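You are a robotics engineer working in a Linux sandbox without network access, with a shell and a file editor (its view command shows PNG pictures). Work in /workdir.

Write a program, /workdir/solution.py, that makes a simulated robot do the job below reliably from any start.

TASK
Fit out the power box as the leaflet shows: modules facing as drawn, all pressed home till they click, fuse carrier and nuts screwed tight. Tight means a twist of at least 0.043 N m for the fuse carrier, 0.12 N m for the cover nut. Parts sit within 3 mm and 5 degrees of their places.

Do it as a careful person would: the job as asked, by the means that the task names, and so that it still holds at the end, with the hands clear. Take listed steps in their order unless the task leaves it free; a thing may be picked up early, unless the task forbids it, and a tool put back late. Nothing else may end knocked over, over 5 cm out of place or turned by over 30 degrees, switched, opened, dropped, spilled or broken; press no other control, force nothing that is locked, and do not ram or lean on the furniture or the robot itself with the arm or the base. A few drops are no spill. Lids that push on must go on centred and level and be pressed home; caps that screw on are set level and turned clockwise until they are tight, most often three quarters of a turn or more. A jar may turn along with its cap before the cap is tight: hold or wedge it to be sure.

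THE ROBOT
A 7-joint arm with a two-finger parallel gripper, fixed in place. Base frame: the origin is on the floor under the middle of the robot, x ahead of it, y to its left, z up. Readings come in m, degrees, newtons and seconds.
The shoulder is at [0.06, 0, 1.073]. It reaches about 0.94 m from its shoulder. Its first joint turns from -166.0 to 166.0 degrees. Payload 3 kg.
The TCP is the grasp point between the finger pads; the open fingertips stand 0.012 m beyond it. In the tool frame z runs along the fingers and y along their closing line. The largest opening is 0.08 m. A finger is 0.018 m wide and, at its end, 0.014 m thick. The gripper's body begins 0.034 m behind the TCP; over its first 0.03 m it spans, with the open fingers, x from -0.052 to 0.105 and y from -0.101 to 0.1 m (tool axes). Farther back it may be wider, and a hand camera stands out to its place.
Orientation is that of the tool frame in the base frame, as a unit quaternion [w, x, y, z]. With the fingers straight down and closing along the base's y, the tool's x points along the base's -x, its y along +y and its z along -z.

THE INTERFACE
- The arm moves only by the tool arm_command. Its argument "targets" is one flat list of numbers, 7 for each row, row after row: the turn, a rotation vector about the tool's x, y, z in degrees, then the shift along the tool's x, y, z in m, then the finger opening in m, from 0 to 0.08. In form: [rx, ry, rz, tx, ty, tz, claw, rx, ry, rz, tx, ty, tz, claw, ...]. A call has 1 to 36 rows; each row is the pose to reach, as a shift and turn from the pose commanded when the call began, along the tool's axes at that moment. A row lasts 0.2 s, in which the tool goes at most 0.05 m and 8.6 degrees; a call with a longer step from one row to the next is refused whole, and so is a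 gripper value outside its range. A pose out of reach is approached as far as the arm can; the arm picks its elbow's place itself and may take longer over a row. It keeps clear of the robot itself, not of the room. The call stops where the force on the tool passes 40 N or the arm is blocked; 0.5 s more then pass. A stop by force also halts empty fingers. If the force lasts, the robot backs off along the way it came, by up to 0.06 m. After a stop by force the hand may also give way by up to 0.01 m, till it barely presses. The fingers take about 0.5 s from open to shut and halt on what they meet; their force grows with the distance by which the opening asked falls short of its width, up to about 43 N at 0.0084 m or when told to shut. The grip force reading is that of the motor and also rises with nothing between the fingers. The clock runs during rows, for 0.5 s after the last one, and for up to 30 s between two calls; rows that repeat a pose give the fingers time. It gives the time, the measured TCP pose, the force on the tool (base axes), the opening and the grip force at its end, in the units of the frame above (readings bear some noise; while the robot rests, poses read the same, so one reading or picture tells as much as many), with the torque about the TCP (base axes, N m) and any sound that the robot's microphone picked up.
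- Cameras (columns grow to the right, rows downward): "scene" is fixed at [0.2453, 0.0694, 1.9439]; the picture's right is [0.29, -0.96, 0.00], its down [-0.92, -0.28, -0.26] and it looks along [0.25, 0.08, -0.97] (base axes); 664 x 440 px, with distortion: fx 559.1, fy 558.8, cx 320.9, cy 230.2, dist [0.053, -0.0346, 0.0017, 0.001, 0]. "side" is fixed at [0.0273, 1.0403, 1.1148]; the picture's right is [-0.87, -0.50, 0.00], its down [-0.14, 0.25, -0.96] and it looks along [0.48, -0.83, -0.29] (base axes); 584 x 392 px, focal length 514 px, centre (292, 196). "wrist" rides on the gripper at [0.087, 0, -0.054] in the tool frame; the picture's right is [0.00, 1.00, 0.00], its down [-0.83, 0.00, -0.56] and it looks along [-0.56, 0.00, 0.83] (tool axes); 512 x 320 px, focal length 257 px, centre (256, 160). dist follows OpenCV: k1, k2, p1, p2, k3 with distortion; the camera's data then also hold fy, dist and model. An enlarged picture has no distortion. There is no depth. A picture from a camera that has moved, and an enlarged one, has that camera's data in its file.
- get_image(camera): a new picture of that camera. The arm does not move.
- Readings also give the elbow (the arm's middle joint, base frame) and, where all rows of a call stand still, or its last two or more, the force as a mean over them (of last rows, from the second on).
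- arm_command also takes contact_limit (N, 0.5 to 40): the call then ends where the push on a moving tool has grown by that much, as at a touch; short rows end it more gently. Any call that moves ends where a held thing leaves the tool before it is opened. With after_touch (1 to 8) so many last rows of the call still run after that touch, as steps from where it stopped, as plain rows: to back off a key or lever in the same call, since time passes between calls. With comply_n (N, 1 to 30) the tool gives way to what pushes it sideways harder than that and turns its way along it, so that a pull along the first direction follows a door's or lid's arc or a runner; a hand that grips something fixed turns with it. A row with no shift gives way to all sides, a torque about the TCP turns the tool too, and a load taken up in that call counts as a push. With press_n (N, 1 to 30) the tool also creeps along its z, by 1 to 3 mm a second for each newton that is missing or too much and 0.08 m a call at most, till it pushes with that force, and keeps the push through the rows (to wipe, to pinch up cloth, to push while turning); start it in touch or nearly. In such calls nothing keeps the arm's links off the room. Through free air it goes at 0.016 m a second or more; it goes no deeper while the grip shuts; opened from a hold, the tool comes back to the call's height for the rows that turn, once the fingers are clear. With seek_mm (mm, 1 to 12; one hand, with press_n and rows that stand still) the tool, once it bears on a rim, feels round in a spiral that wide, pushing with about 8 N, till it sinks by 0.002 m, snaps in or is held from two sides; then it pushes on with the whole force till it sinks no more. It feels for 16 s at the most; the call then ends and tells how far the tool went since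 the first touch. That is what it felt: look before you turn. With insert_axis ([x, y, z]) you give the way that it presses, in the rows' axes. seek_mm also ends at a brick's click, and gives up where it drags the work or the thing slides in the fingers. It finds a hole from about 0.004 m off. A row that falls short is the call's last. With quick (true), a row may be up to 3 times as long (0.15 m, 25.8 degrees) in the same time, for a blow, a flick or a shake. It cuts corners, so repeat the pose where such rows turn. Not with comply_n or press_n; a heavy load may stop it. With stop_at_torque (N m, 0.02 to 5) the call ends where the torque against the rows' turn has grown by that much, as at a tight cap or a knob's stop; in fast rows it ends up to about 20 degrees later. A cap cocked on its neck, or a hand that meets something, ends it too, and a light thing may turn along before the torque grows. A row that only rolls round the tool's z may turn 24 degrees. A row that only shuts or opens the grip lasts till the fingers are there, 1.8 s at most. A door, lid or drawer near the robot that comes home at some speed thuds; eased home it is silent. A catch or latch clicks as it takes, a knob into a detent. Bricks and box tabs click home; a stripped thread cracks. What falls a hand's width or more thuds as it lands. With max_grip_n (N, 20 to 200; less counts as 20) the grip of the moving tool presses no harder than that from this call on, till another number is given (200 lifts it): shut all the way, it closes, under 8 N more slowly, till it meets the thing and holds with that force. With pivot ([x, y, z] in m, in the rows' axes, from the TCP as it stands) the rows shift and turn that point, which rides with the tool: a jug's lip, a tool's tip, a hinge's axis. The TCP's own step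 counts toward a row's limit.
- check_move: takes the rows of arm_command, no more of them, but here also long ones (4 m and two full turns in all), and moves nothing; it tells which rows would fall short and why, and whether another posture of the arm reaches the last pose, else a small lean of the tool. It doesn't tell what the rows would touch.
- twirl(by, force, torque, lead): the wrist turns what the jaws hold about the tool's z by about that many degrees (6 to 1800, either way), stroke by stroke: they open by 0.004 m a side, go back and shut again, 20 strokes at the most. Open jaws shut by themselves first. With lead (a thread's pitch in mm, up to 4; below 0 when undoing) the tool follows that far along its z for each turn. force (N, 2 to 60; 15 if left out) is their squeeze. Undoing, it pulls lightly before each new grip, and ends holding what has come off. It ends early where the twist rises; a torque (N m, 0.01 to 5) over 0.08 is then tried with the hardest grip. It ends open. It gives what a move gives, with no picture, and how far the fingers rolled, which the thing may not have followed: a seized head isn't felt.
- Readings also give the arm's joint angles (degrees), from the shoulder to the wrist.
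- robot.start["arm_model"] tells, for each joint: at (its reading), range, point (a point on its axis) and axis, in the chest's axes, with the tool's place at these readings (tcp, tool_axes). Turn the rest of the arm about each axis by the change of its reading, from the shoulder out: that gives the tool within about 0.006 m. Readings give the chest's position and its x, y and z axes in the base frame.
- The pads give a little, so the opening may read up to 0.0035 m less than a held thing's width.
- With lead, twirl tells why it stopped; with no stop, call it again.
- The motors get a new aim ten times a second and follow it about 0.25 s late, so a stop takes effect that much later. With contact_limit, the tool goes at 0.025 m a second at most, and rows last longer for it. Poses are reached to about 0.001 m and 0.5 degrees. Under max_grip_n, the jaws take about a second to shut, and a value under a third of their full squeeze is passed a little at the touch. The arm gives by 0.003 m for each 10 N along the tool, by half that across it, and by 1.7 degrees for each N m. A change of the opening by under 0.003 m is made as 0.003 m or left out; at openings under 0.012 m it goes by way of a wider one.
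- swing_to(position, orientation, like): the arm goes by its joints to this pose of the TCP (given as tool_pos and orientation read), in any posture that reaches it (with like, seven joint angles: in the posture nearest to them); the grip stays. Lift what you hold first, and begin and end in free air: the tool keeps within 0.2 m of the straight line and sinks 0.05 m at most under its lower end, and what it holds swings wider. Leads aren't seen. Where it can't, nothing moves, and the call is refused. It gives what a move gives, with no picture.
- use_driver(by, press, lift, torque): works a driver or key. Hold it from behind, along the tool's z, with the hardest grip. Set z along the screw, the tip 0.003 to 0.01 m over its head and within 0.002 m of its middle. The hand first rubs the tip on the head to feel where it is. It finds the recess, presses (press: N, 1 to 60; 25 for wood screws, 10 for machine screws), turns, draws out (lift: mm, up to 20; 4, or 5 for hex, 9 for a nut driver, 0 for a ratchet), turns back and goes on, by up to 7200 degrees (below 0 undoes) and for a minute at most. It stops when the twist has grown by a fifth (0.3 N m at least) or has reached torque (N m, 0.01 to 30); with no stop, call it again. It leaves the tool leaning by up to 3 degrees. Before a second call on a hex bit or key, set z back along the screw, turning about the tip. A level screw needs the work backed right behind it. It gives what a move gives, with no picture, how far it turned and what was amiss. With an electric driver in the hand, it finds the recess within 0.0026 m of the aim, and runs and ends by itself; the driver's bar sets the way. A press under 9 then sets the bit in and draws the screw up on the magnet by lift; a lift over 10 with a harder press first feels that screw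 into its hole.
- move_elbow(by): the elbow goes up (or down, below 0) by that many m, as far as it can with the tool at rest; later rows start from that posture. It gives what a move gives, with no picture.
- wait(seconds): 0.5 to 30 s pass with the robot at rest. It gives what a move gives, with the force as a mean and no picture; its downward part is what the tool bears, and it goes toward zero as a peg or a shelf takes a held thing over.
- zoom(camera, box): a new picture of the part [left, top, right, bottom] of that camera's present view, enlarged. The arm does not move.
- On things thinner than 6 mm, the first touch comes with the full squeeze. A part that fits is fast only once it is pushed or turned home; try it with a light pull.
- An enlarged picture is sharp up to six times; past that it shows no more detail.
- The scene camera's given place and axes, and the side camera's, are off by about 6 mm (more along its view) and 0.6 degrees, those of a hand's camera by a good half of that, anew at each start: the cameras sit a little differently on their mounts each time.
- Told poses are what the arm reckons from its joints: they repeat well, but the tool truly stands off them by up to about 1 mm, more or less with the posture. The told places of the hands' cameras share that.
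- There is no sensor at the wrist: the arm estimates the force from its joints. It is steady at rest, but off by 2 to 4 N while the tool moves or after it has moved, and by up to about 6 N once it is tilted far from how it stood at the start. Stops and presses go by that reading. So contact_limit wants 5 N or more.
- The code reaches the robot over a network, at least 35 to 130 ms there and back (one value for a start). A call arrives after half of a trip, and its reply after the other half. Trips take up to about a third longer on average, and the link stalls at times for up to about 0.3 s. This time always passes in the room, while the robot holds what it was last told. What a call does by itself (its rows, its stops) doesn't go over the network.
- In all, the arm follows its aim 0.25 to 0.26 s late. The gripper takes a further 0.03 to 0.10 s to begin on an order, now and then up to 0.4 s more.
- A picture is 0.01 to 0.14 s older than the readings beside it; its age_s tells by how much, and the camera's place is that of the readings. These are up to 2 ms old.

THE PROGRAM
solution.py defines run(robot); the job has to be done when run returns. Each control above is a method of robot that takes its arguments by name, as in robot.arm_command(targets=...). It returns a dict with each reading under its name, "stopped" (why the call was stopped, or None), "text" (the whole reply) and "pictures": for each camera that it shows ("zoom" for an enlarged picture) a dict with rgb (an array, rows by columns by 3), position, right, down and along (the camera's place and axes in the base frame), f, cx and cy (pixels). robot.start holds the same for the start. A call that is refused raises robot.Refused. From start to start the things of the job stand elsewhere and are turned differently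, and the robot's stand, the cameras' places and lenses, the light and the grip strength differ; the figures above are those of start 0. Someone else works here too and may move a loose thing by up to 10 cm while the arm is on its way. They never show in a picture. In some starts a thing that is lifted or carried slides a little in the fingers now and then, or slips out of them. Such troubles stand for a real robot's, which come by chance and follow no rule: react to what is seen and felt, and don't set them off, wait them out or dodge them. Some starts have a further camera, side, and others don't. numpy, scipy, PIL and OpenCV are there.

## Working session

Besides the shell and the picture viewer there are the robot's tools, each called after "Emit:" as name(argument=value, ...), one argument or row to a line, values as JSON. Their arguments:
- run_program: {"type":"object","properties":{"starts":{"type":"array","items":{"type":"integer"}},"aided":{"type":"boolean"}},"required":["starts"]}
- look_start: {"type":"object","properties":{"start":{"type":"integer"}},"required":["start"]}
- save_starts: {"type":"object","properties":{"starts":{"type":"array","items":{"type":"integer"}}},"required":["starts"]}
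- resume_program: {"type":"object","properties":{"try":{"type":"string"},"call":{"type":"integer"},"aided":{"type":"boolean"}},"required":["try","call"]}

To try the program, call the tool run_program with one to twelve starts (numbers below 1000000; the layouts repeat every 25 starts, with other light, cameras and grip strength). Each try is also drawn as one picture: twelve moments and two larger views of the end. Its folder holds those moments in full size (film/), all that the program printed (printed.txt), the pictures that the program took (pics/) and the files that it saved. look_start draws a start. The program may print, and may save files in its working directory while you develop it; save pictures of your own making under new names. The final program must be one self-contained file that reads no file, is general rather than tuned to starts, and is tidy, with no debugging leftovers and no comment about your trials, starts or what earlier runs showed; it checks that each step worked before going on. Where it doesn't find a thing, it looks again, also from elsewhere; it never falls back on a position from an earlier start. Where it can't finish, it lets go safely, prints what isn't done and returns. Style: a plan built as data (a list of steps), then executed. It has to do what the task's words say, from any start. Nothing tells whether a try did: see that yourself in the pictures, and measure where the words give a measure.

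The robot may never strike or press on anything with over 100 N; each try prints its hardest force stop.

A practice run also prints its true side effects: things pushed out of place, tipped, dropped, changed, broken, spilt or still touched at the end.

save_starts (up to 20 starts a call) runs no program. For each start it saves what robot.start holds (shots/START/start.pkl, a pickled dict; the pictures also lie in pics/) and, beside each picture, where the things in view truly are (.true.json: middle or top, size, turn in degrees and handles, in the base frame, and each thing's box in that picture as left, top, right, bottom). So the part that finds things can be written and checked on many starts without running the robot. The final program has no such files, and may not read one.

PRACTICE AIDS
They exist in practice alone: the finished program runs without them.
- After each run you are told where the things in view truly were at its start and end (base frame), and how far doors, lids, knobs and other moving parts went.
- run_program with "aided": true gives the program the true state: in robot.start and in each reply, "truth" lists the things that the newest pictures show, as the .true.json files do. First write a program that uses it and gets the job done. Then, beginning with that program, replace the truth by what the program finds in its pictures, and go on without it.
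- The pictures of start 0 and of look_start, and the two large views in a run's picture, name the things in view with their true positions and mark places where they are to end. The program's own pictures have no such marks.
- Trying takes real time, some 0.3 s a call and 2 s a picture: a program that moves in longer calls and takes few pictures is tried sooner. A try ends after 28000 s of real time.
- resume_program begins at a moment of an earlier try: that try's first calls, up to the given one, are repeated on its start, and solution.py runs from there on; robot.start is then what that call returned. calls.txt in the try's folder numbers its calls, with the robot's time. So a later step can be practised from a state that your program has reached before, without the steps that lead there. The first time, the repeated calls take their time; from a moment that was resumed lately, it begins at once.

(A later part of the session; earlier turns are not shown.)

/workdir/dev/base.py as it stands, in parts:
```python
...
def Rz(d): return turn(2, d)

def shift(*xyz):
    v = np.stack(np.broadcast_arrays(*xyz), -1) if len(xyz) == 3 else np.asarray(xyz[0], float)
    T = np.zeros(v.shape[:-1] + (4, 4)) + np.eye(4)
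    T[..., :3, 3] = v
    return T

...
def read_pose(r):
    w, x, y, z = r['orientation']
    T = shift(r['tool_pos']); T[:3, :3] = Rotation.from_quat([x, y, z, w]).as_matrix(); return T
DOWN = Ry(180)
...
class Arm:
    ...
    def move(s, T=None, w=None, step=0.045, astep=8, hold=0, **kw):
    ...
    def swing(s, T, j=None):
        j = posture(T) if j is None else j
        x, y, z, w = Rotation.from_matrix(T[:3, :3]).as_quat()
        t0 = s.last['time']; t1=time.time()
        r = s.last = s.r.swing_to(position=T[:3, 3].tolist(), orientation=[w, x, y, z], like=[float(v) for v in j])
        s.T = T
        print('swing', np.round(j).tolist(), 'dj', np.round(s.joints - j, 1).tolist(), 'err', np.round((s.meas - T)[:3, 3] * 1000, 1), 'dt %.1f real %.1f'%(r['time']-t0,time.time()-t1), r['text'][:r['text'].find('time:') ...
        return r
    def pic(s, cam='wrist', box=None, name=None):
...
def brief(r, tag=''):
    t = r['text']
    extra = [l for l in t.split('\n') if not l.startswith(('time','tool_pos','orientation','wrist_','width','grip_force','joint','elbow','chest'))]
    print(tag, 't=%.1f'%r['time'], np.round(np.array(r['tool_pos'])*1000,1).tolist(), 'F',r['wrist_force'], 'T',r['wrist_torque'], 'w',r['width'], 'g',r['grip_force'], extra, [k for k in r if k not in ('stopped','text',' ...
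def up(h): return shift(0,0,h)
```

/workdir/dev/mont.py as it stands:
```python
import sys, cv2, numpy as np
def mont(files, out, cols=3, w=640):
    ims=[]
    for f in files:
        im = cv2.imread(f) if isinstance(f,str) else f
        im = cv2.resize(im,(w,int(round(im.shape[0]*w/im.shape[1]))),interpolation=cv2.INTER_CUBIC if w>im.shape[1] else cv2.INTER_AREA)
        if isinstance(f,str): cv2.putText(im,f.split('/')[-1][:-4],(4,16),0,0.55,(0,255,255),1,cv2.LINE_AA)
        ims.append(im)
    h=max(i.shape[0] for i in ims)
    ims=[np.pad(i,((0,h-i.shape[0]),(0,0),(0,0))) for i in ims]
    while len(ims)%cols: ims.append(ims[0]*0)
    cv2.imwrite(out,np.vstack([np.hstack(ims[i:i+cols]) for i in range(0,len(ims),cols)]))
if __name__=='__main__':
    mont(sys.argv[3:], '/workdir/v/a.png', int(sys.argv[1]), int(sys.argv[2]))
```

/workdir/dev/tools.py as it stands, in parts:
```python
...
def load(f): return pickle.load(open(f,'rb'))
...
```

View /workdir/start0/pics/000_scene.png

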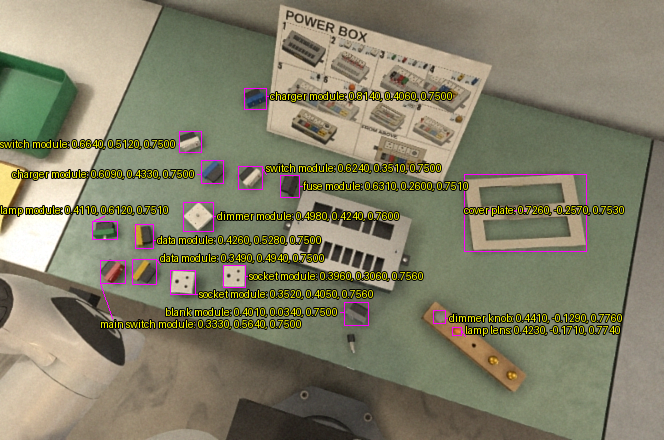

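```bash
cd /workdir; ls runs/006_start0 runs/007_start0 runs/003_start0 runs/004_start0; cat runs/007_start0/calls.txt | head -80; ls shots/0 shots/0/pics; python3 -c "
import json
d=json.load(open('shots/0/pics/000_scene.true.json'))
print(json.dumps(d)[:3000])"
```

```text
runs/003_start0:
box.png
calls.txt
film
film.png
l1.png
l2.png
l3.png
l4.png
leaf.png
pics
printed.txt
solution.py

runs/004_start0:
calls.txt
film
film.png
pics
printed.txt
s0.pkl
s0.png
s2.pkl
s2.png
s3.pkl
s3.png
s4.pkl
s4.png
s5.pkl
s5.png
solution.py
w0.pkl
w0.png
w0z.pkl
w0z.png
w1.pkl
w1.png
w2.pkl
w2.png

runs/006_start0:
blank1.pkl
blank1.png
blank3.pkl
blank3.png
blank4.pkl
blank4.png
box0.pkl
box0.png
box1.pkl
box1.png
box2.pkl
box2.png
box3.pkl
box3.png
box4.pkl
box4.png
box5.pkl
box5.png
box6.pkl
box6.png
box7.pkl
box7.png
box8.pkl
box8.png
calls.txt
carrier1.pkl
carrier1.png
carrier3.pkl
carrier3.png
carrier4.pkl
carrier4.png
charger0.pkl
charger0.png
charger2.pkl
charger2.png
charger3.pkl
charger3.png
cover0.pkl
cover0.png
cover1.pkl
cover1.png
cover2.pkl
cover2.png
cover3.pkl
cover3.png
data0.pkl
data0.png
data1.pkl
data1.png
data2.pkl
data2.png
data3.pkl
data3.png
data4.pkl
data4.png
dimmer0.pkl
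dimmer0.png
dimmer1.pkl
dimmer1.png
dimmer2.pkl
dimmer2.png
dimmer3.pkl
dimmer3.png
dimmer4.pkl
dimmer4.png
film
film.png
fuse0.pkl
fuse0.png
fuse1.pkl
fuse1.png
fuse2.pkl
fuse2.png
fuse3.pkl
fuse3.png
fuse4.pkl
fuse4.png
knob0.pkl
knob0.png
knob1.pkl
knob1.png
knob2.pkl
knob2.png
knob3.pkl
knob3.png
knob4.pkl
knob4.png
lamp0.pkl
lamp0.png
lamp2.pkl
lamp2.png
lamp3.pkl
lamp3.png
main0.pkl
main0.png
main1.pkl
main1.png
main2.pkl
main2.png
main3.pkl
main3.png
main4.pkl
main4.png
nuts0.pkl
nuts0.png
nuts1.pkl
nuts1.png
nuts2.pkl
nuts2.png
nuts3.pkl
nuts3.png
nuts4.pkl
nuts4.png
pics
printed.txt
socket1.pkl
socket1.png
socket2.pkl
socket2.png
socket3.pkl
socket3.png
socket4.pkl
socket4.png
solution.py
switch0.pkl
switch0.png
switch2.pkl
switch2.png
switch3.pkl
switch3.png
switch4.pkl
switch4.png

runs/007_start0:
after.pkl
after.png
at.pkl
at.png
calls.txt
film
film.png
hover.pkl
hover.png
hoverz.pkl
hoverz.png
lifted.pkl
lifted.png
pics
pre.pkl
pre.png
printed.txt
seated.pkl
seated.png
shut.pkl
shut.png
solution.py
tilt-30.pkl
tilt-30.png
tilt58.pkl
tilt58.png
1 2.7 s swing_to
2 5.3 s swing_to
3 6.7 s arm_command
4 10.3 s arm_command
5 11.6 s arm_command
6 14.7 s swing_to
7 16.1 s arm_command
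8 19.5 s arm_command
9 20.8 s arm_command
10 21.7 s swing_to
11 23.1 s arm_command
12 26.5 s arm_command
13 27.8 s arm_command
14 28.8 s swing_to
15 30.2 s arm_command
16 33.5 s arm_command
17 33.6 s zoom
18 34.9 s arm_command
19 35.9 s swing_to
20 37.3 s arm_command
21 40.6 s arm_command
22 41.9 s arm_command
23 46.9 s swing_to
24 48.3 s arm_command
25 51.7 s arm_command
26 53.0 s arm_command
27 53.9 s swing_to
28 55.4 s arm_command
29 58.8 s arm_command
30 60.0 s arm_command
31 61.0 s swing_to
32 62.4 s arm_command
33 65.5 s arm_command
34 65.7 s zoom
35 66.9 s arm_command
36 67.9 s swing_to
37 69.3 s arm_command
38 72.0 s arm_command
39 73.3 s arm_command
40 74.3 s swing_to
41 75.7 s arm_command
42 78.2 s arm_command
43 79.2 s arm_command
44 80.5 s arm_command
45 84.1 s swing_to
46 86.4 s swing_to
47 87.6 s arm_command
48 87.7 s get_image
49 89.7 s arm_command
50 89.8 s get_image
51 91.7 s arm_command
52 91.8 s get_image
53 93.5 s arm_command
54 93.6 s get_image
55 96.0 s swing_to
56 97.7 s arm_command
57 97.8 s get_image
58 97.9 s zoom
59 99.1 s arm_command
60 100.3 s arm_command
61 101.5 s arm_command
62 102.8 s arm_command
63 104.0 s arm_command
64 105.2 s arm_command
65 106.4 s arm_command
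66 107.6 s arm_command
67 108.8 s arm_command
68 110.0 s arm_command
69 111.2 s arm_command
70 112.4 s arm_command
71 113.6 s arm_command
72 114.8 s arm_command
73 116.0 s arm_command
74 117.2 s arm_command
75 118.4 s arm_command
76 118.5 s get_image
77 120.7 s arm_command
78 122.3 s arm_command
79 122.4 s get_image
shots/0:
pics
start.pkl

shots/0/pics:
000_scene.json
000_scene.png
000_scene.true.json
000_side.json
000_side.png
000_side.true.json
000_wrist.json
000_wrist.png
000_wrist.true.json
{"time_s": 0.0, "things": [{"name": "cover plate", "centre": [0.726, -0.257, 0.753], "size": [0.244, 0.164, 0.026], "yaw": -70.0, "tilt": 0, "foot_top_z": [0.74, 0.766], "box": [464, 174, 586, 251]}, {"name": "socket module", "centre": [0.352, 0.405, 0.756], "size": [0.045, 0.045, 0.032], "yaw": 13.0, "tilt": 0, "foot_top_z": [0.74, 0.772], "box": [170, 270, 195, 294]}, {"name": "switch module", "centre": [0.624, 0.351, 0.75], "size": [0.022, 0.045, 0.036], "yaw": 65.0, "tilt": 81, "foot_top_z": [0.737, 0.764], "box": [238, 166, 262, 189]}, {"name": "socket module", "centre": [0.396, 0.306, 0.756], "size": [0.045, 0.045, 0.032], "yaw": 17.0, "tilt": 0, "foot_top_z": [0.74, 0.772], "box": [223, 265, 245, 287]}, {"name": "switch module", "centre": [0.664, 0.512, 0.75], "size": [0.022, 0.045, 0.036], "yaw": 39.0, "tilt": 81, "foot_top_z": [0.737, 0.764], "box": [179, 131, 201, 152]}, {"name": "dimmer module", "centre": [0.498, 0.424, 0.76], "size": [0.045, 0.045, 0.041], "yaw": -27.0, "tilt": 0, "foot_top_z": [0.74, 0.781], "box": [183, 202, 213, 231]}, {"name": "fuse module", "centre": [0.631, 0.26, 0.751], "size": [0.022, 0.045, 0.032], "yaw": 90.0, "tilt": 90, "foot_top_z": [0.74, 0.762], "box": [280, 175, 299, 197]}, {"name": "blank module", "centre": [0.401, 0.034, 0.75], "size":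 [0.022, 0.045, 0.032], "yaw": -12.0, "tilt": 81, "foot_top_z": [0.737, 0.763], "box": [344, 302, 368, 325]}, {"name": "main switch module", "centre": [0.333, 0.564, 0.75], "size": [0.022, 0.045, 0.036], "yaw": 72.0, "tilt": 81, "foot_top_z": [0.737, 0.764], "box": [100, 260, 125, 283]}, {"name": "lamp module", "centre": [0.411, 0.612, 0.751], "size": [0.022, 0.045, 0.038], "yaw": 23.0, "tilt": 81, "foot_top_z": [0.737, 0.764], "box": [92, 221, 117, 239]}, {"name": "charger module", "centre": [0.609, 0.433, 0.75], "size": [0.022, 0.045, 0.032], "yaw": -114.0, "tilt": 81, "foot_top_z": [0.737, 0.763], "box": [201, 160, 223, 183]}, {"name": "charger module", "centre": [0.814, 0.406, 0.75], "size": [0.022, 0.045, 0.032], "yaw": 42.0, "tilt": 81, "foot_top_z": [0.737, 0.763], "box": [244, 88, 266, 109]}, {"name": "data module", "centre": [0.426, 0.528, 0.75], "size": [0.022, 0.045, 0.032], "yaw": -60.0, "tilt": 81, "foot_top_z": [0.737, 0.763], "box": [135, 224, 153, 248]}, {"name": "data module", "centre": [0.349, 0.494, 0.75], "size": [0.022, 0.045, 0.032], "yaw": -104.0, "tilt": 81, "foot_top_z": [0.737, 0.763], "box": [132, 259, 156, 284]}, {"name": "dimmer knob", "centre": [0.441, -0.129, 0.776], "size": [0.024, 0.024, 0.016], "yaw": 157.0, "tilt": 0, "foot_top_z": [0.768, 0.784], "box": [433, 310, 445, 323]}, {"name": "lamp lens", "centre": [0.423, -0.171, 0.774], "size": [0.014, 0.014, 0.013], "yaw": 157.0, "tilt": 0, "foot_top_z": [0.768, 0.781], "box": [452, 327, 461, 335]}]}
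```

```bash
cd /workdir; python3 dev/mont.py 2 900 runs/003_start0/l1.png runs/003_start0/l2.png runs/003_start0/l3.png runs/003_start0/l4.png
cat dev/base.py > solution.py; cat >> solution.py <<'EOF'
def run(robot):
    a = Arm(robot)
    B=shift(.5429,.0994,.785)@Rz(-90)
    G=shift(0,0,.0135)@DOWN
    S=B@shift(-.069,.039,0)
    a.T=up(-.006)@S@G; a.w=0
    for z in [-7,-8,-9,-10,-11,-12,-13,-14,-15]:
        r=a.move(up(z/1000)@S@G,hold=2); brief(r,f'z {z}')
        if 'click' in r['text']: print(r['text']); print({k:v for k,v in r.items() if k not in('text','pictures','truth')}); break
    brief(a.move(up(-.001)@S@G,hold=2))
    brief(a.move(up(.003)@S@G,hold=2),'pull')
    brief(a.move(up(.0)@S@G,hold=2),'back')
    brief(a.move(w=.055,hold=1),'open')
    brief(a.move(up(.1)@S@G,hold=2)); a.pic(name='after')
    print([t for t in a.last['truth'] if 'socket' in t['name']])
EOF
```

```text
(no output)
```

View /workdir/v/a.png

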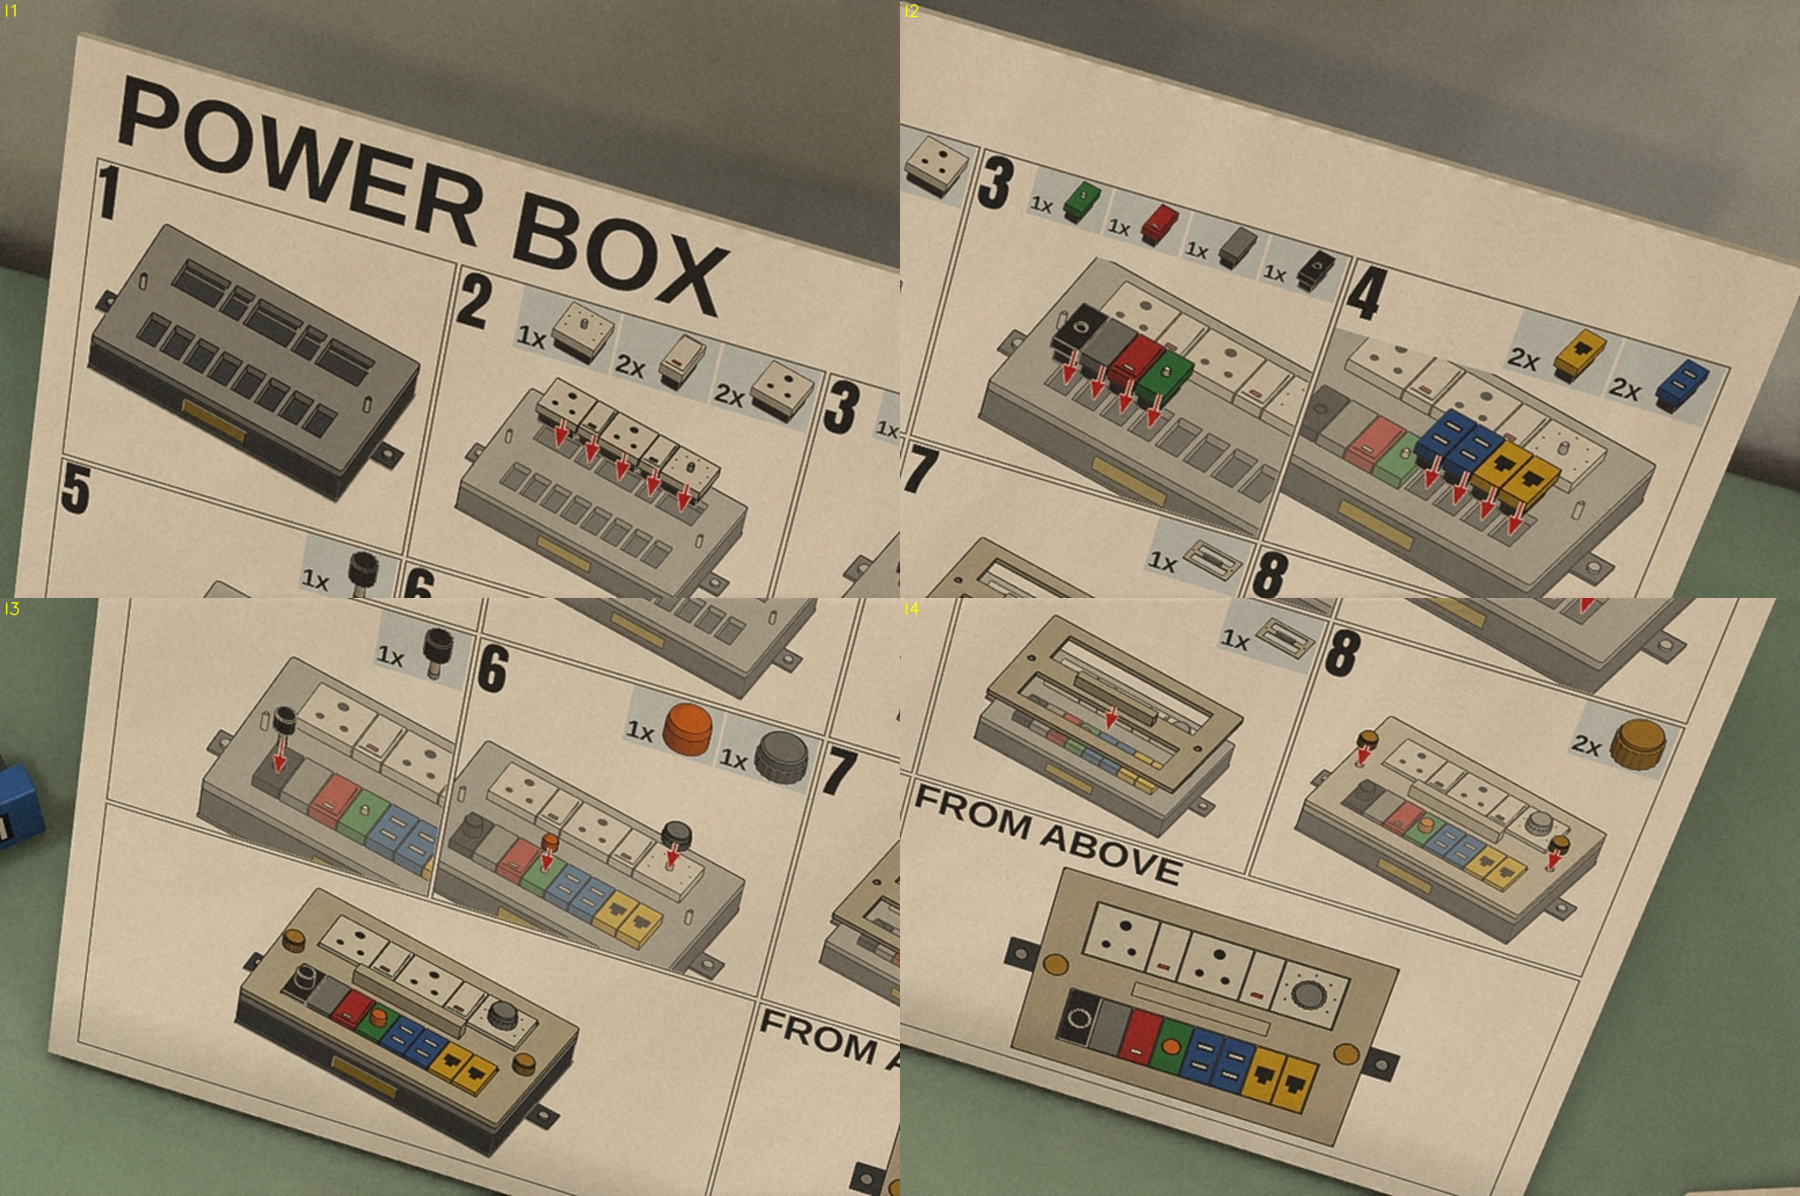

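Emit:
resume_program(
  try="007_start0",
  call=75,
  aided=true,
)

```text
start 0: the program ran to its end; ended at 137 s after 15 calls; force stops 0; side effects: none; picture: runs/008_start0/film.png
truly, at the start (base frame, m): cover plate middle [0.726, -0.257, 0.753], turned -70.0 degrees; socket module middle [0.352, 0.405, 0.756], turned 13.0 degrees; switch module middle [0.624, 0.351, 0.75], turned 65.0 degrees; socket module middle [0.396, 0.306, 0.756], turned 17.0 degrees; switch module middle [0.664, 0.512, 0.75], turned 39.0 degrees; dimmer module middle [0.498, 0.424, 0.76], turned -27.0 degrees; fuse module middle [0.631, 0.26, 0.751], turned 90.0 degrees; blank module middle [0.401, 0.034, 0.75], turned -12.0 degrees; main switch module middle [0.333, 0.564, 0.75], turned 72.0 degrees; lamp module middle [0.411, 0.612, 0.751], turned 23.0 degrees; charger module middle [0.609, 0.433, 0.75], turned -114.0 degrees; charger module middle [0.814, 0.406, 0.75], turned 42.0 degrees; data module middle [0.426, 0.528, 0.75], turned -60.0 degrees; data module middle [0.349, 0.494, 0.75], turned -104.0 degrees; dimmer knob middle [0.441, -0.129, 0.776], turned 157.0 degrees; lamp lens middle [0.423, -0.171, 0.774], turned 157.0 degrees
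truly, at the end (base frame, m): cover plate middle [0.726, -0.257, 0.753], turned -70.0 degrees; socket module middle [0.352, 0.405, 0.756], turned 13.0 degrees; switch module middle [0.624, 0.351, 0.75], turned 65.0 degrees; socket module middle [0.582, 0.169, 0.781], turned -90.0 degrees; switch module middle [0.664, 0.512, 0.75], turned 39.0 degrees; dimmer module middle [0.498, 0.424, 0.76], turned -27.0 degrees; fuse module middle [0.631, 0.26, 0.751], turned 90.0 degrees; blank module middle [0.401, 0.034, 0.75], turned -12.0 degrees; main switch module middle [0.333, 0.564, 0.75], turned 72.0 degrees; lamp module middle [0.411, 0.612, 0.751], turned 23.0 degrees; charger module middle [0.609, 0.433, 0.75], turned -114.0 degrees; charger module middle [0.814, 0.406, 0.75], turned 42.0 degrees; data module middle [0.426, 0.528, 0.75], turned -60.0 degrees; data module middle [0.349, 0.494, 0.75], turned -104.0 degrees; dimmer knob middle [0.441, -0.129, 0.776], turned 157.0 degrees; lamp lens middle [0.423, -0.171, 0.774], turned 157.0 degrees
z -7 t=119.6 [582.5, 169.2, 799.3] F [-4.9, 0.6, 20.8] T [-0.08, 0.04, -0.05] w 0.0439 g 43.2 ['mean force: [-4.86, 0.58, 20.85]'] ['mean force']
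z -8 t=120.8 [582.5, 169.1, 799.2] F [-6.5, 1.9, 23.1] T [-0.1, 0.04, -0.06] w 0.0439 g 43.3 ['mean force: [-6.34, 1.94, 23.14]'] ['mean force']
z -9 t=122.0 [582.1, 169.1, 798.6] F [-9.3, 0.9, 23.8] T [-0.06, 0.02, 0.02] w 0.0439 g 43.1 ['mean force: [-9.27, 0.85, 23.92]', 'heard: snap'] ['mean force', 'heard']
z -10 t=123.2 [582.1, 169.1, 798.6] F [-10.1, 0.6, 26.4] T [-0.07, 0.04, 0.02] w 0.0439 g 43.2 ['mean force: [-10.11, 0.55, 26.5]'] ['mean force']
z -11 t=124.5 [582.1, 169.1, 798.6] F [-10.9, 0.4, 28.9] T [-0.08, 0.06, 0.02] w 0.0439 g 43.4 ['mean force: [-10.95, 0.31, 28.94]'] ['mean force']
z -12 t=125.7 [582.1, 169.1, 798.6] F [-11.8, 0.0, 31.3] T [-0.07, 0.07, 0.03] w 0.0439 g 42.9 ['mean force: [-11.82, 0.06, 31.32]'] ['mean force']
z -13 t=126.9 [582.1, 169.1, 798.6] F [-12.6, -0.3, 33.6] T [-0.1, 0.09, 0.03] w 0.0439 g 42.5 ['mean force: [-12.67, -0.21, 33.72]'] ['mean force']
z -14 t=128.1 [582.1, 169.1, 798.6] F [-13.5, -0.4, 36.2] T [-0.1, 0.11, 0.03] w 0.0439 g 42.9 ['mean force: [-13.52, -0.49, 36.14]'] ['mean force']
z -15 t=129.3 [582.1, 169.1, 798.6] F [-14.3, -0.7, 38.5] T [-0.11, 0.12, 0.03] w 0.0439 g 42.9 ['mean force: [-14.39, -0.75, 38.47]'] ['mean force']
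 t=130.5 [582.1, 169.1, 798.6] F [-12.3, -0.1, 40.1] T [-0.11, 0.15, 0.04] w 0.0439 g 43.2 ['mean force: [-12.23, -0.06, 39.96]'] ['mean force']
pull t=131.7 [582.1, 169.1, 798.6] F [-8.8, 0.8, 30.4] T [-0.06, 0.1, 0.02] w 0.0439 g 42.8 ['mean force: [-8.83, 0.94, 30.33]'] ['mean force']
back t=132.9 [582.1, 169.1, 798.6] F [-11.2, 0.1, 37.4] T [-0.09, 0.16, 0.03] w 0.0439 g 43.2 ['mean force: [-11.41, 0.2, 37.63]'] ['mean force']
open t=135.0 [582.0, 169.1, 798.6] F [-0.7, 0.9, 2.2] T [-0.12, -0.07, 0.05] w 0.055 g 0.1 ['mean force: [-0.63, 1.08, 2.19]'] ['mean force']
 t=136.6 [581.7, 167.5, 883.1] F [0.9, 0.9, -0.3] T [-0.28, 0.04, -0.12] w 0.055 g 0.0 ['mean force: [0.64, 0.84, 0.08]'] ['mean force']
[{'name': 'socket module', 'centre': [0.352, 0.405, 0.756], 'size': [0.045, 0.045, 0.032], 'yaw': 13.0, 'tilt': 0, 'foot_top_z': [0.74, 0.772]}, {'name': 'socket module', 'centre': [0.582, 0.169, 0.781], 'size': [0.045, 0.045, 0.032], 'yaw': -90.0, 'tilt': 0, 'foot_top_z': [0.765, 0.797]}]
```

```bash
cd /workdir; python3 - <<'EOF'
import json,pickle,numpy as np,cv2,sys
sys.path.insert(0,'dev')
from mont import mont
ims=[]
for s in range(40):
    d=json.load(open(f'shots/{s}/pics/000_scene.true.json'))
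    st=pickle.load(open(f'shots/{s}/start.pkl','rb')); p=st['pictures']['scene']
    print(s,len(d['things']),np.round(p['position'],2).tolist(),np.round(p['along'],2).tolist(),round(p['f']),p['rgb'].shape[:2],{k:(v['rgb'].shape[:2],round(v['f'])) for k,v in st['pictures'].items() if k!='scene'},np.round(st['tool_pos'],2).tolist())
    im=p['rgb'][:,:,::-1].copy(); cv2.putText(im,str(s),(5,25),0,0.9,(0,255,255),2); ims.append(im)
mont(ims[1:13],'v/a.png',3,660)
EOF
```

```text
0 16 [0.25, 0.07, 1.94] [0.25, 0.08, -0.97] 559 (440, 664) {'wrist': ((320, 512), 257), 'side': ((392, 584), 514)} [0.21, 0.43, 1.07]
1 16 [0.37, -0.35, 1.91] [-0.01, 0.09, -1.0] 394 (440, 664) {'wrist': ((320, 512), 257), 'side': ((392, 584), 438)} [0.33, -0.39, 1.01]
2 16 [0.09, 0.14, 2.19] [0.35, -0.07, -0.93] 606 (440, 664) {'wrist': ((320, 512), 257), 'side': ((392, 584), 499)} [0.44, 0.05, 1.03]
3 16 [0.2, 0.12, 1.87] [0.26, -0.04, -0.97] 535 (440, 664) {'wrist': ((320, 512), 257), 'side': ((392, 584), 467)} [0.48, -0.05, 1.01]
4 16 [0.43, 0.54, 2.23] [-0.11, -0.13, -0.99] 606 (440, 664) {'wrist': ((320, 512), 257), 'side': ((392, 584), 490)} [0.19, 0.49, 1.01]
5 16 [0.33, -0.03, 1.87] [0.15, -0.22, -0.96] 460 (440, 664) {'wrist': ((320, 512), 257), 'side': ((392, 584), 488)} [0.13, -0.51, 1.08]
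6 16 [-0.04, 0.46, 1.83] [0.34, -0.05, -0.94] 418 (440, 664) {'wrist': ((320, 512), 257), 'side': ((392, 584), 538)} [0.39, 0.13, 1.1]
7 16 [0.19, 0.06, 2.22] [0.12, -0.23, -0.97] 606 (440, 664) {'wrist': ((320, 512), 257), 'side': ((392, 584), 523)} [0.4, -0.27, 1.08]
8 16 [0.16, 0.35, 1.88] [0.23, 0.07, -0.97] 569 (440, 664) {'wrist': ((320, 512), 257), 'side': ((392, 584), 420)} [0.26, 0.39, 1.07]
9 16 [0.38, -0.0, 1.82] [0.04, 0.39, -0.92] 535 (440, 664) {'wrist': ((320, 512), 257), 'side': ((392, 584), 538)} [0.08, 0.48, 1.07]
10 16 [0.68, 0.36, 1.87] [-0.28, 0.0, -0.96] 555 (440, 664) {'wrist': ((320, 512), 257), 'side': ((392, 584), 538)} [0.21, 0.39, 1.02]
11 16 [0.21, 0.08, 1.9] [0.21, 0.04, -0.98] 548 (440, 664) {'wrist': ((320, 512), 257), 'side': ((392, 584), 453)} [0.23, 0.32, 1.04]
12 16 [0.2, -0.14, 1.86] [0.33, 0.13, -0.93] 554 (440, 664) {'wrist': ((320, 512), 257), 'side': ((392, 584), 471)} [0.34, 0.45, 1.06]
13 16 [0.52, 0.54, 1.9] [-0.16, -0.09, -0.98] 531 (440, 664) {'wrist': ((320, 512), 257), 'side': ((392, 584), 538)} [0.48, 0.22, 1.05]
14 16 [0.23, -0.11, 1.88] [0.27, 0.22, -0.94] 567 (440, 664) {'wrist': ((320, 512), 257), 'side': ((392, 584), 538)} [0.32, 0.37, 1.11]
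15 16 [0.19, 0.49, 1.85] [0.26, -0.23, -0.94] 416 (440, 664) {'wrist': ((320, 512), 257), 'side': ((392, 584), 538)} [0.37, -0.13, 1.07]
16 16 [-0.0, 0.23, 2.2] [0.33, -0.07, -0.94] 606 (440, 664) {'wrist': ((320, 512), 257), 'side': ((392, 584), 435)} [0.4, -0.06, 1.05]
17 16 [0.31, -0.05, 1.9] [0.17, 0.36, -0.92] 558 (440, 664) {'wrist': ((320, 512), 257), 'side': ((392, 584), 538)} [0.16, 0.43, 1.1]
18 16 [0.11, 0.39, 1.85] [0.3, 0.03, -0.95] 485 (440, 664) {'wrist': ((320, 512), 257), 'side': ((392, 584), 532)} [0.18, 0.44, 1.08]
19 16 [0.03, 0.36, 2.21] [0.26, -0.19, -0.95] 538 (440, 664) {'wrist': ((320, 512), 257), 'side': ((392, 584), 523)} [0.41, -0.25, 1.06]
20 16 [0.42, 0.39, 1.94] [-0.13, -0.05, -0.99] 411 (440, 664) {'wrist': ((320, 512), 257), 'side': ((392, 584), 534)} [0.39, 0.1, 1.07]
21 16 [0.37, 0.45, 1.94] [-0.04, -0.04, -1.0] 455 (440, 664) {'wrist': ((320, 512), 257), 'side': ((392, 584), 538)} [0.44, 0.17, 1.04]
22 16 [0.24, -0.12, 1.93] [0.05, -0.11, -0.99] 454 (440, 664) {'wrist': ((320, 512), 257), 'side': ((392, 584), 433)} [0.32, -0.43, 1.1]
23 16 [0.15, -0.07, 2.15] [0.29, 0.2, -0.94] 606 (440, 664) {'wrist': ((320, 512), 257), 'side': ((392, 584), 447)} [0.24, 0.44, 1.1]
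24 16 [0.28, 0.02, 1.88] [0.26, 0.11, -0.96] 470 (440, 664) {'wrist': ((320, 512), 257), 'side': ((392, 584), 423)} [0.39, 0.41, 1.01]
25 16 [0.67, 0.08, 1.95] [-0.1, 0.04, -0.99] 541 (440, 664) {'wrist': ((320, 512), 257), 'side': ((392, 584), 538)} [0.36, 0.43, 1.03]
26 16 [0.61, -0.3, 2.24] [-0.17, 0.03, -0.98] 554 (440, 664) {'wrist': ((320, 512), 257), 'side': ((392, 584), 465)} [0.43, -0.14, 1.02]
27 16 [0.34, 0.12, 1.9] [0.23, -0.07, -0.97] 531 (440, 664) {'wrist': ((320, 512), 257), 'side': ((392, 584), 450)} [0.34, -0.35, 1.11]
28 16 [0.88, 0.26, 2.21] [-0.22, -0.11, -0.97] 600 (440, 664) {'wrist': ((320, 512), 257), 'side': ((392, 584), 524)} [0.47, 0.11, 1.05]
29 16 [-0.05, 0.5, 1.83] [0.29, -0.04, -0.95] 466 (440, 664) {'wrist': ((320, 512), 257), 'side': ((392, 584), 530)} [0.4, 0.25, 1.11]
30 16 [0.12, -0.08, 2.2] [0.28, -0.16, -0.95] 606 (440, 664) {'wrist': ((320, 512), 257), 'side': ((392, 584), 509)} [0.23, -0.46, 1.05]
31 16 [0.39, 0.41, 1.9] [-0.06, -0.01, -1.0] 471 (440, 664) {'wrist': ((320, 512), 257), 'side': ((392, 584), 463)} [0.13, 0.44, 1.08]
32 16 [0.17, -0.25, 1.91] [0.17, -0.05, -0.98] 531 (440, 664) {'wrist': ((320, 512), 257), 'side': ((392, 584), 497)} [0.48, -0.01, 1.04]
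33 16 [0.24, 0.07, 1.84] [0.17, 0.32, -0.93] 556 (440, 664) {'wrist': ((320, 512), 257), 'side': ((392, 584), 424)} [0.1, 0.51, 1.1]
34 16 [0.08, 0.44, 1.87] [0.28, 0.04, -0.96] 499 (440, 664) {'wrist': ((320, 512), 257), 'side': ((392, 584), 538)} [0.48, 0.19, 1.09]
35 16 [-0.02, 0.22, 1.85] [0.29, 0.15, -0.95] 529 (440, 664) {'wrist': ((320, 512), 257), 'side': ((392, 584), 538)} [0.41, 0.04, 1.05]
36 16 [0.65, 0.11, 2.24] [-0.17, -0.02, -0.99] 606 (440, 664) {'wrist': ((320, 512), 257), 'side': ((392, 584), 494)} [0.48, 0.09, 1.03]
37 16 [0.34, -0.22, 1.88] [0.24, 0.18, -0.95] 495 (440, 664) {'wrist': ((320, 512), 257), 'side': ((392, 584), 538)} [0.37, 0.35, 1.0]
38 16 [0.43, 0.09, 1.86] [-0.01, 0.31, -0.95] 440 (440, 664) {'wrist': ((320, 512), 257), 'side': ((392, 584), 439)} [0.13, 0.47, 1.07]
39 16 [0.25, 0.11, 1.92] [0.23, 0.12, -0.97] 597 (440, 664) {'wrist': ((320, 512), 257), 'side': ((392, 584), 538)} [0.51, -0.07, 1.09]
```

View /workdir/v/a.png

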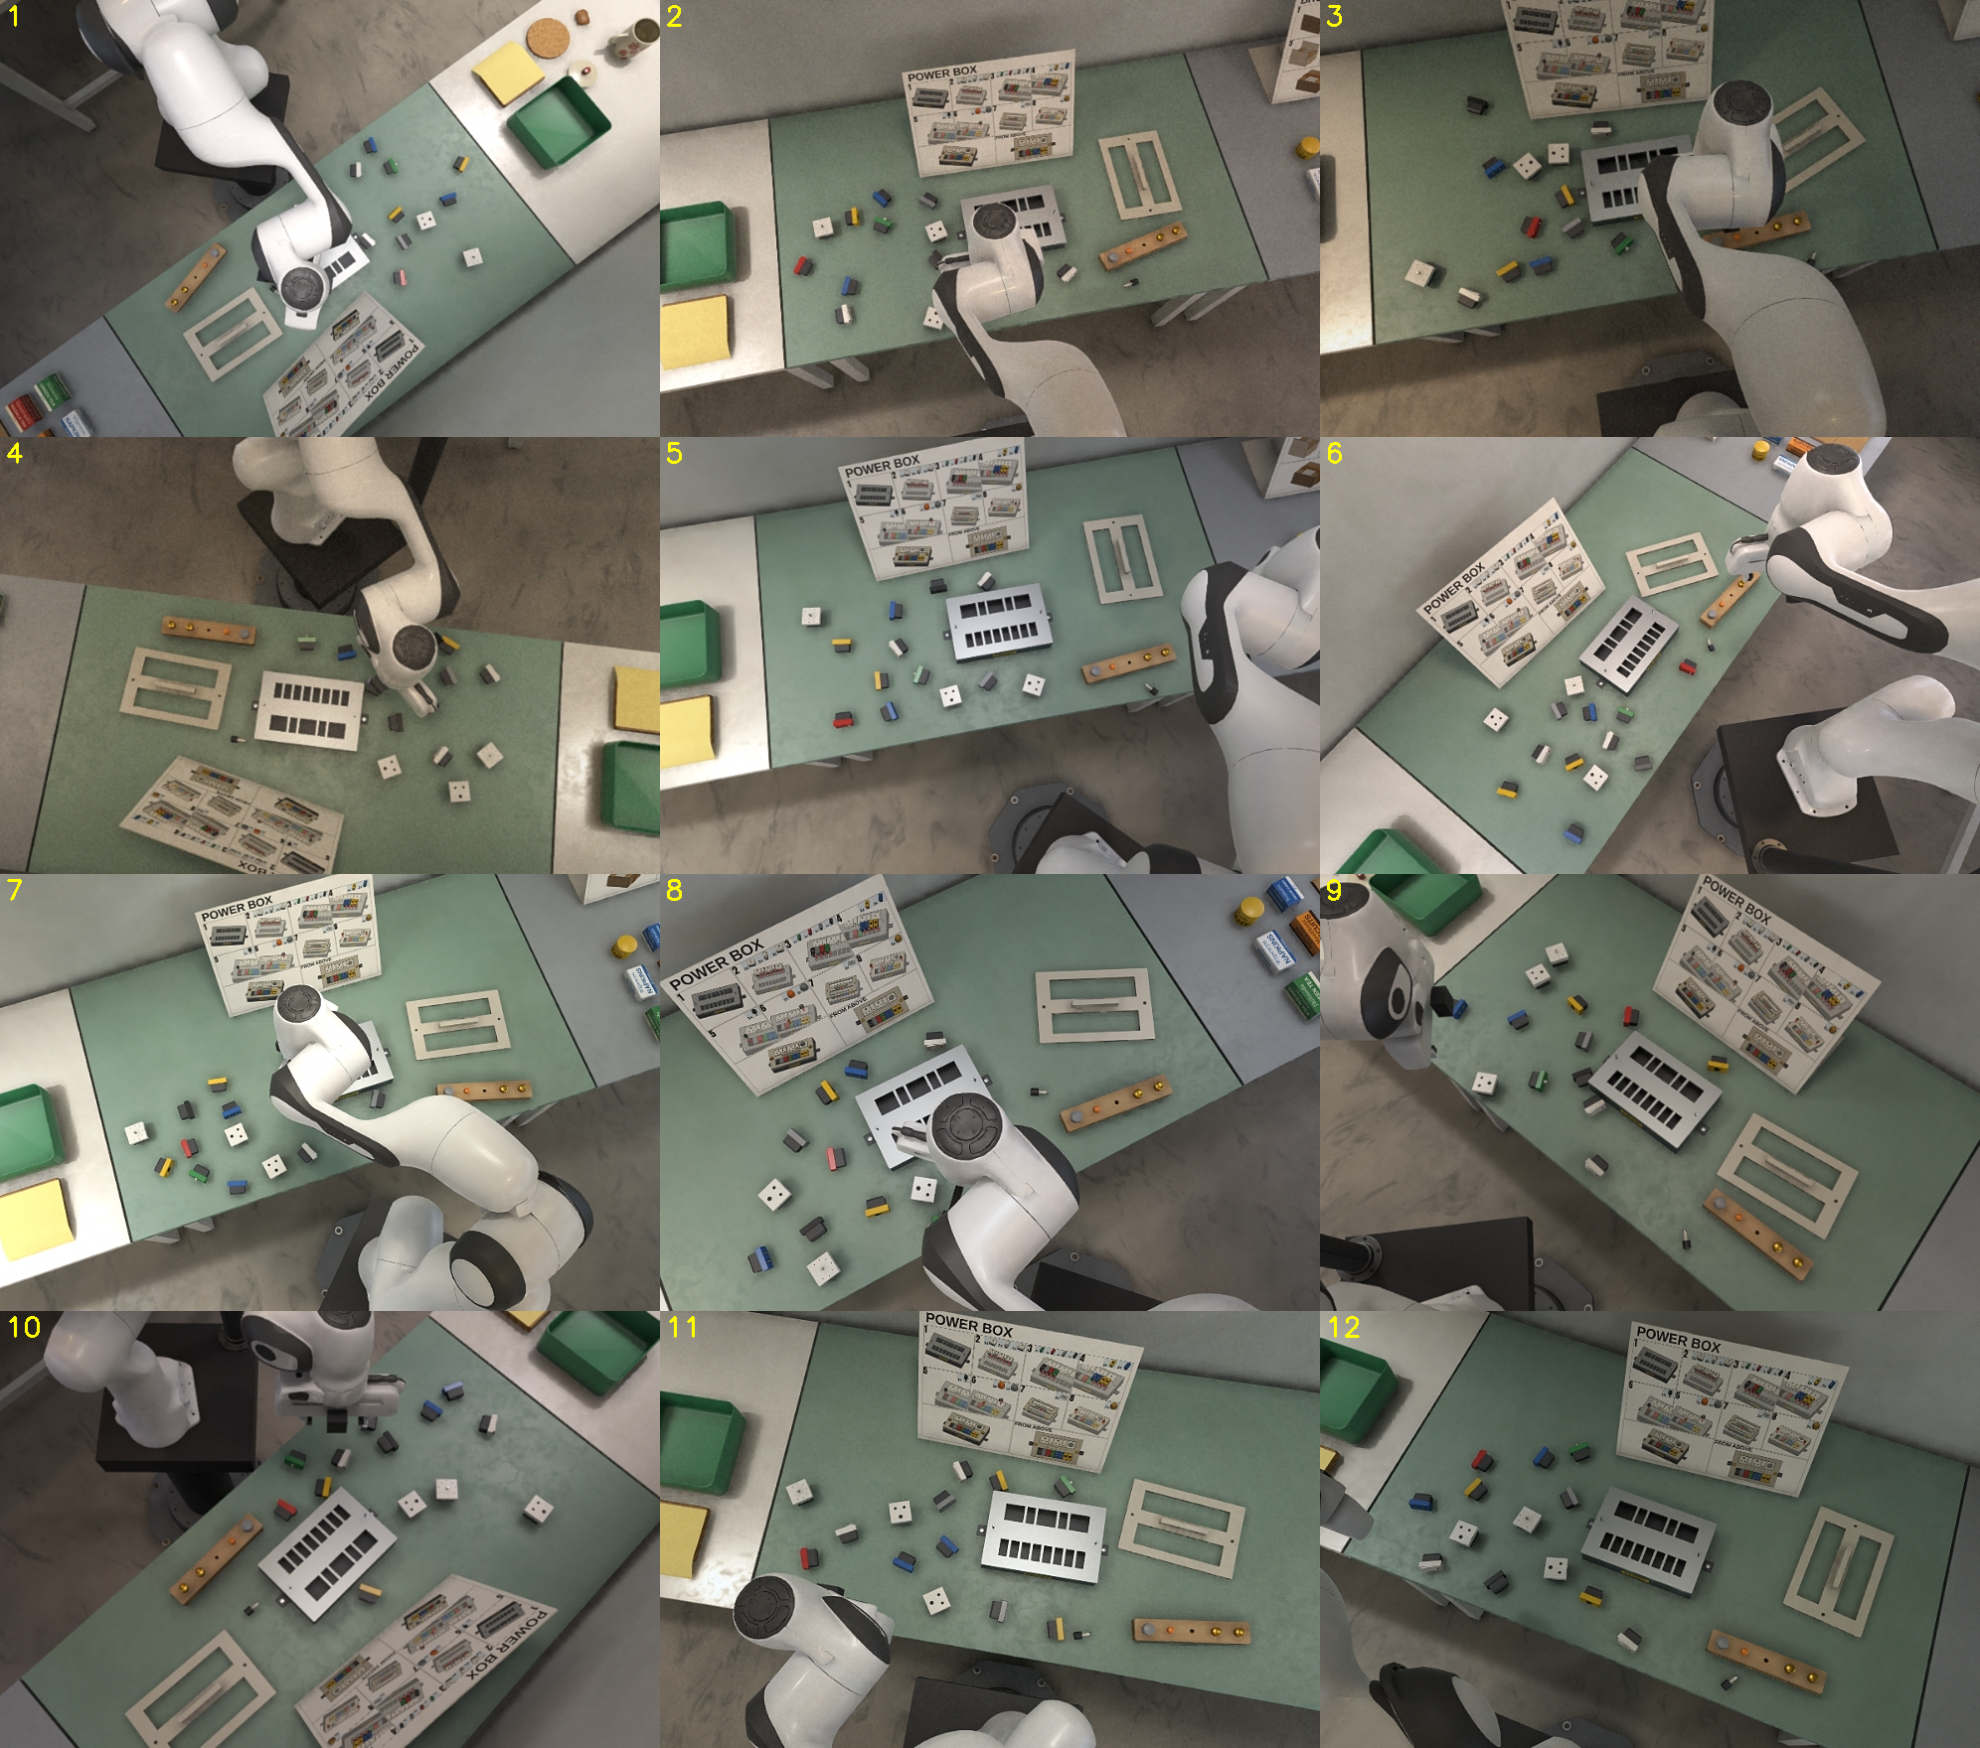

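```bash
cd /workdir; python3 dev/mont.py 3 640 runs/004_start0/w0.png runs/004_start0/w1.png runs/004_start0/w2.png runs/007_start0/pre.png runs/007_start0/at.png runs/007_start0/hover.png runs/006_start0/nuts1.png runs/006_start0/knob2.png runs/006_start0/carrier3.png runs/006_start0/fuse2.png runs/006_start0/lamp2.png runs/006_start0/cover2.png
```

```text
(no output)
```

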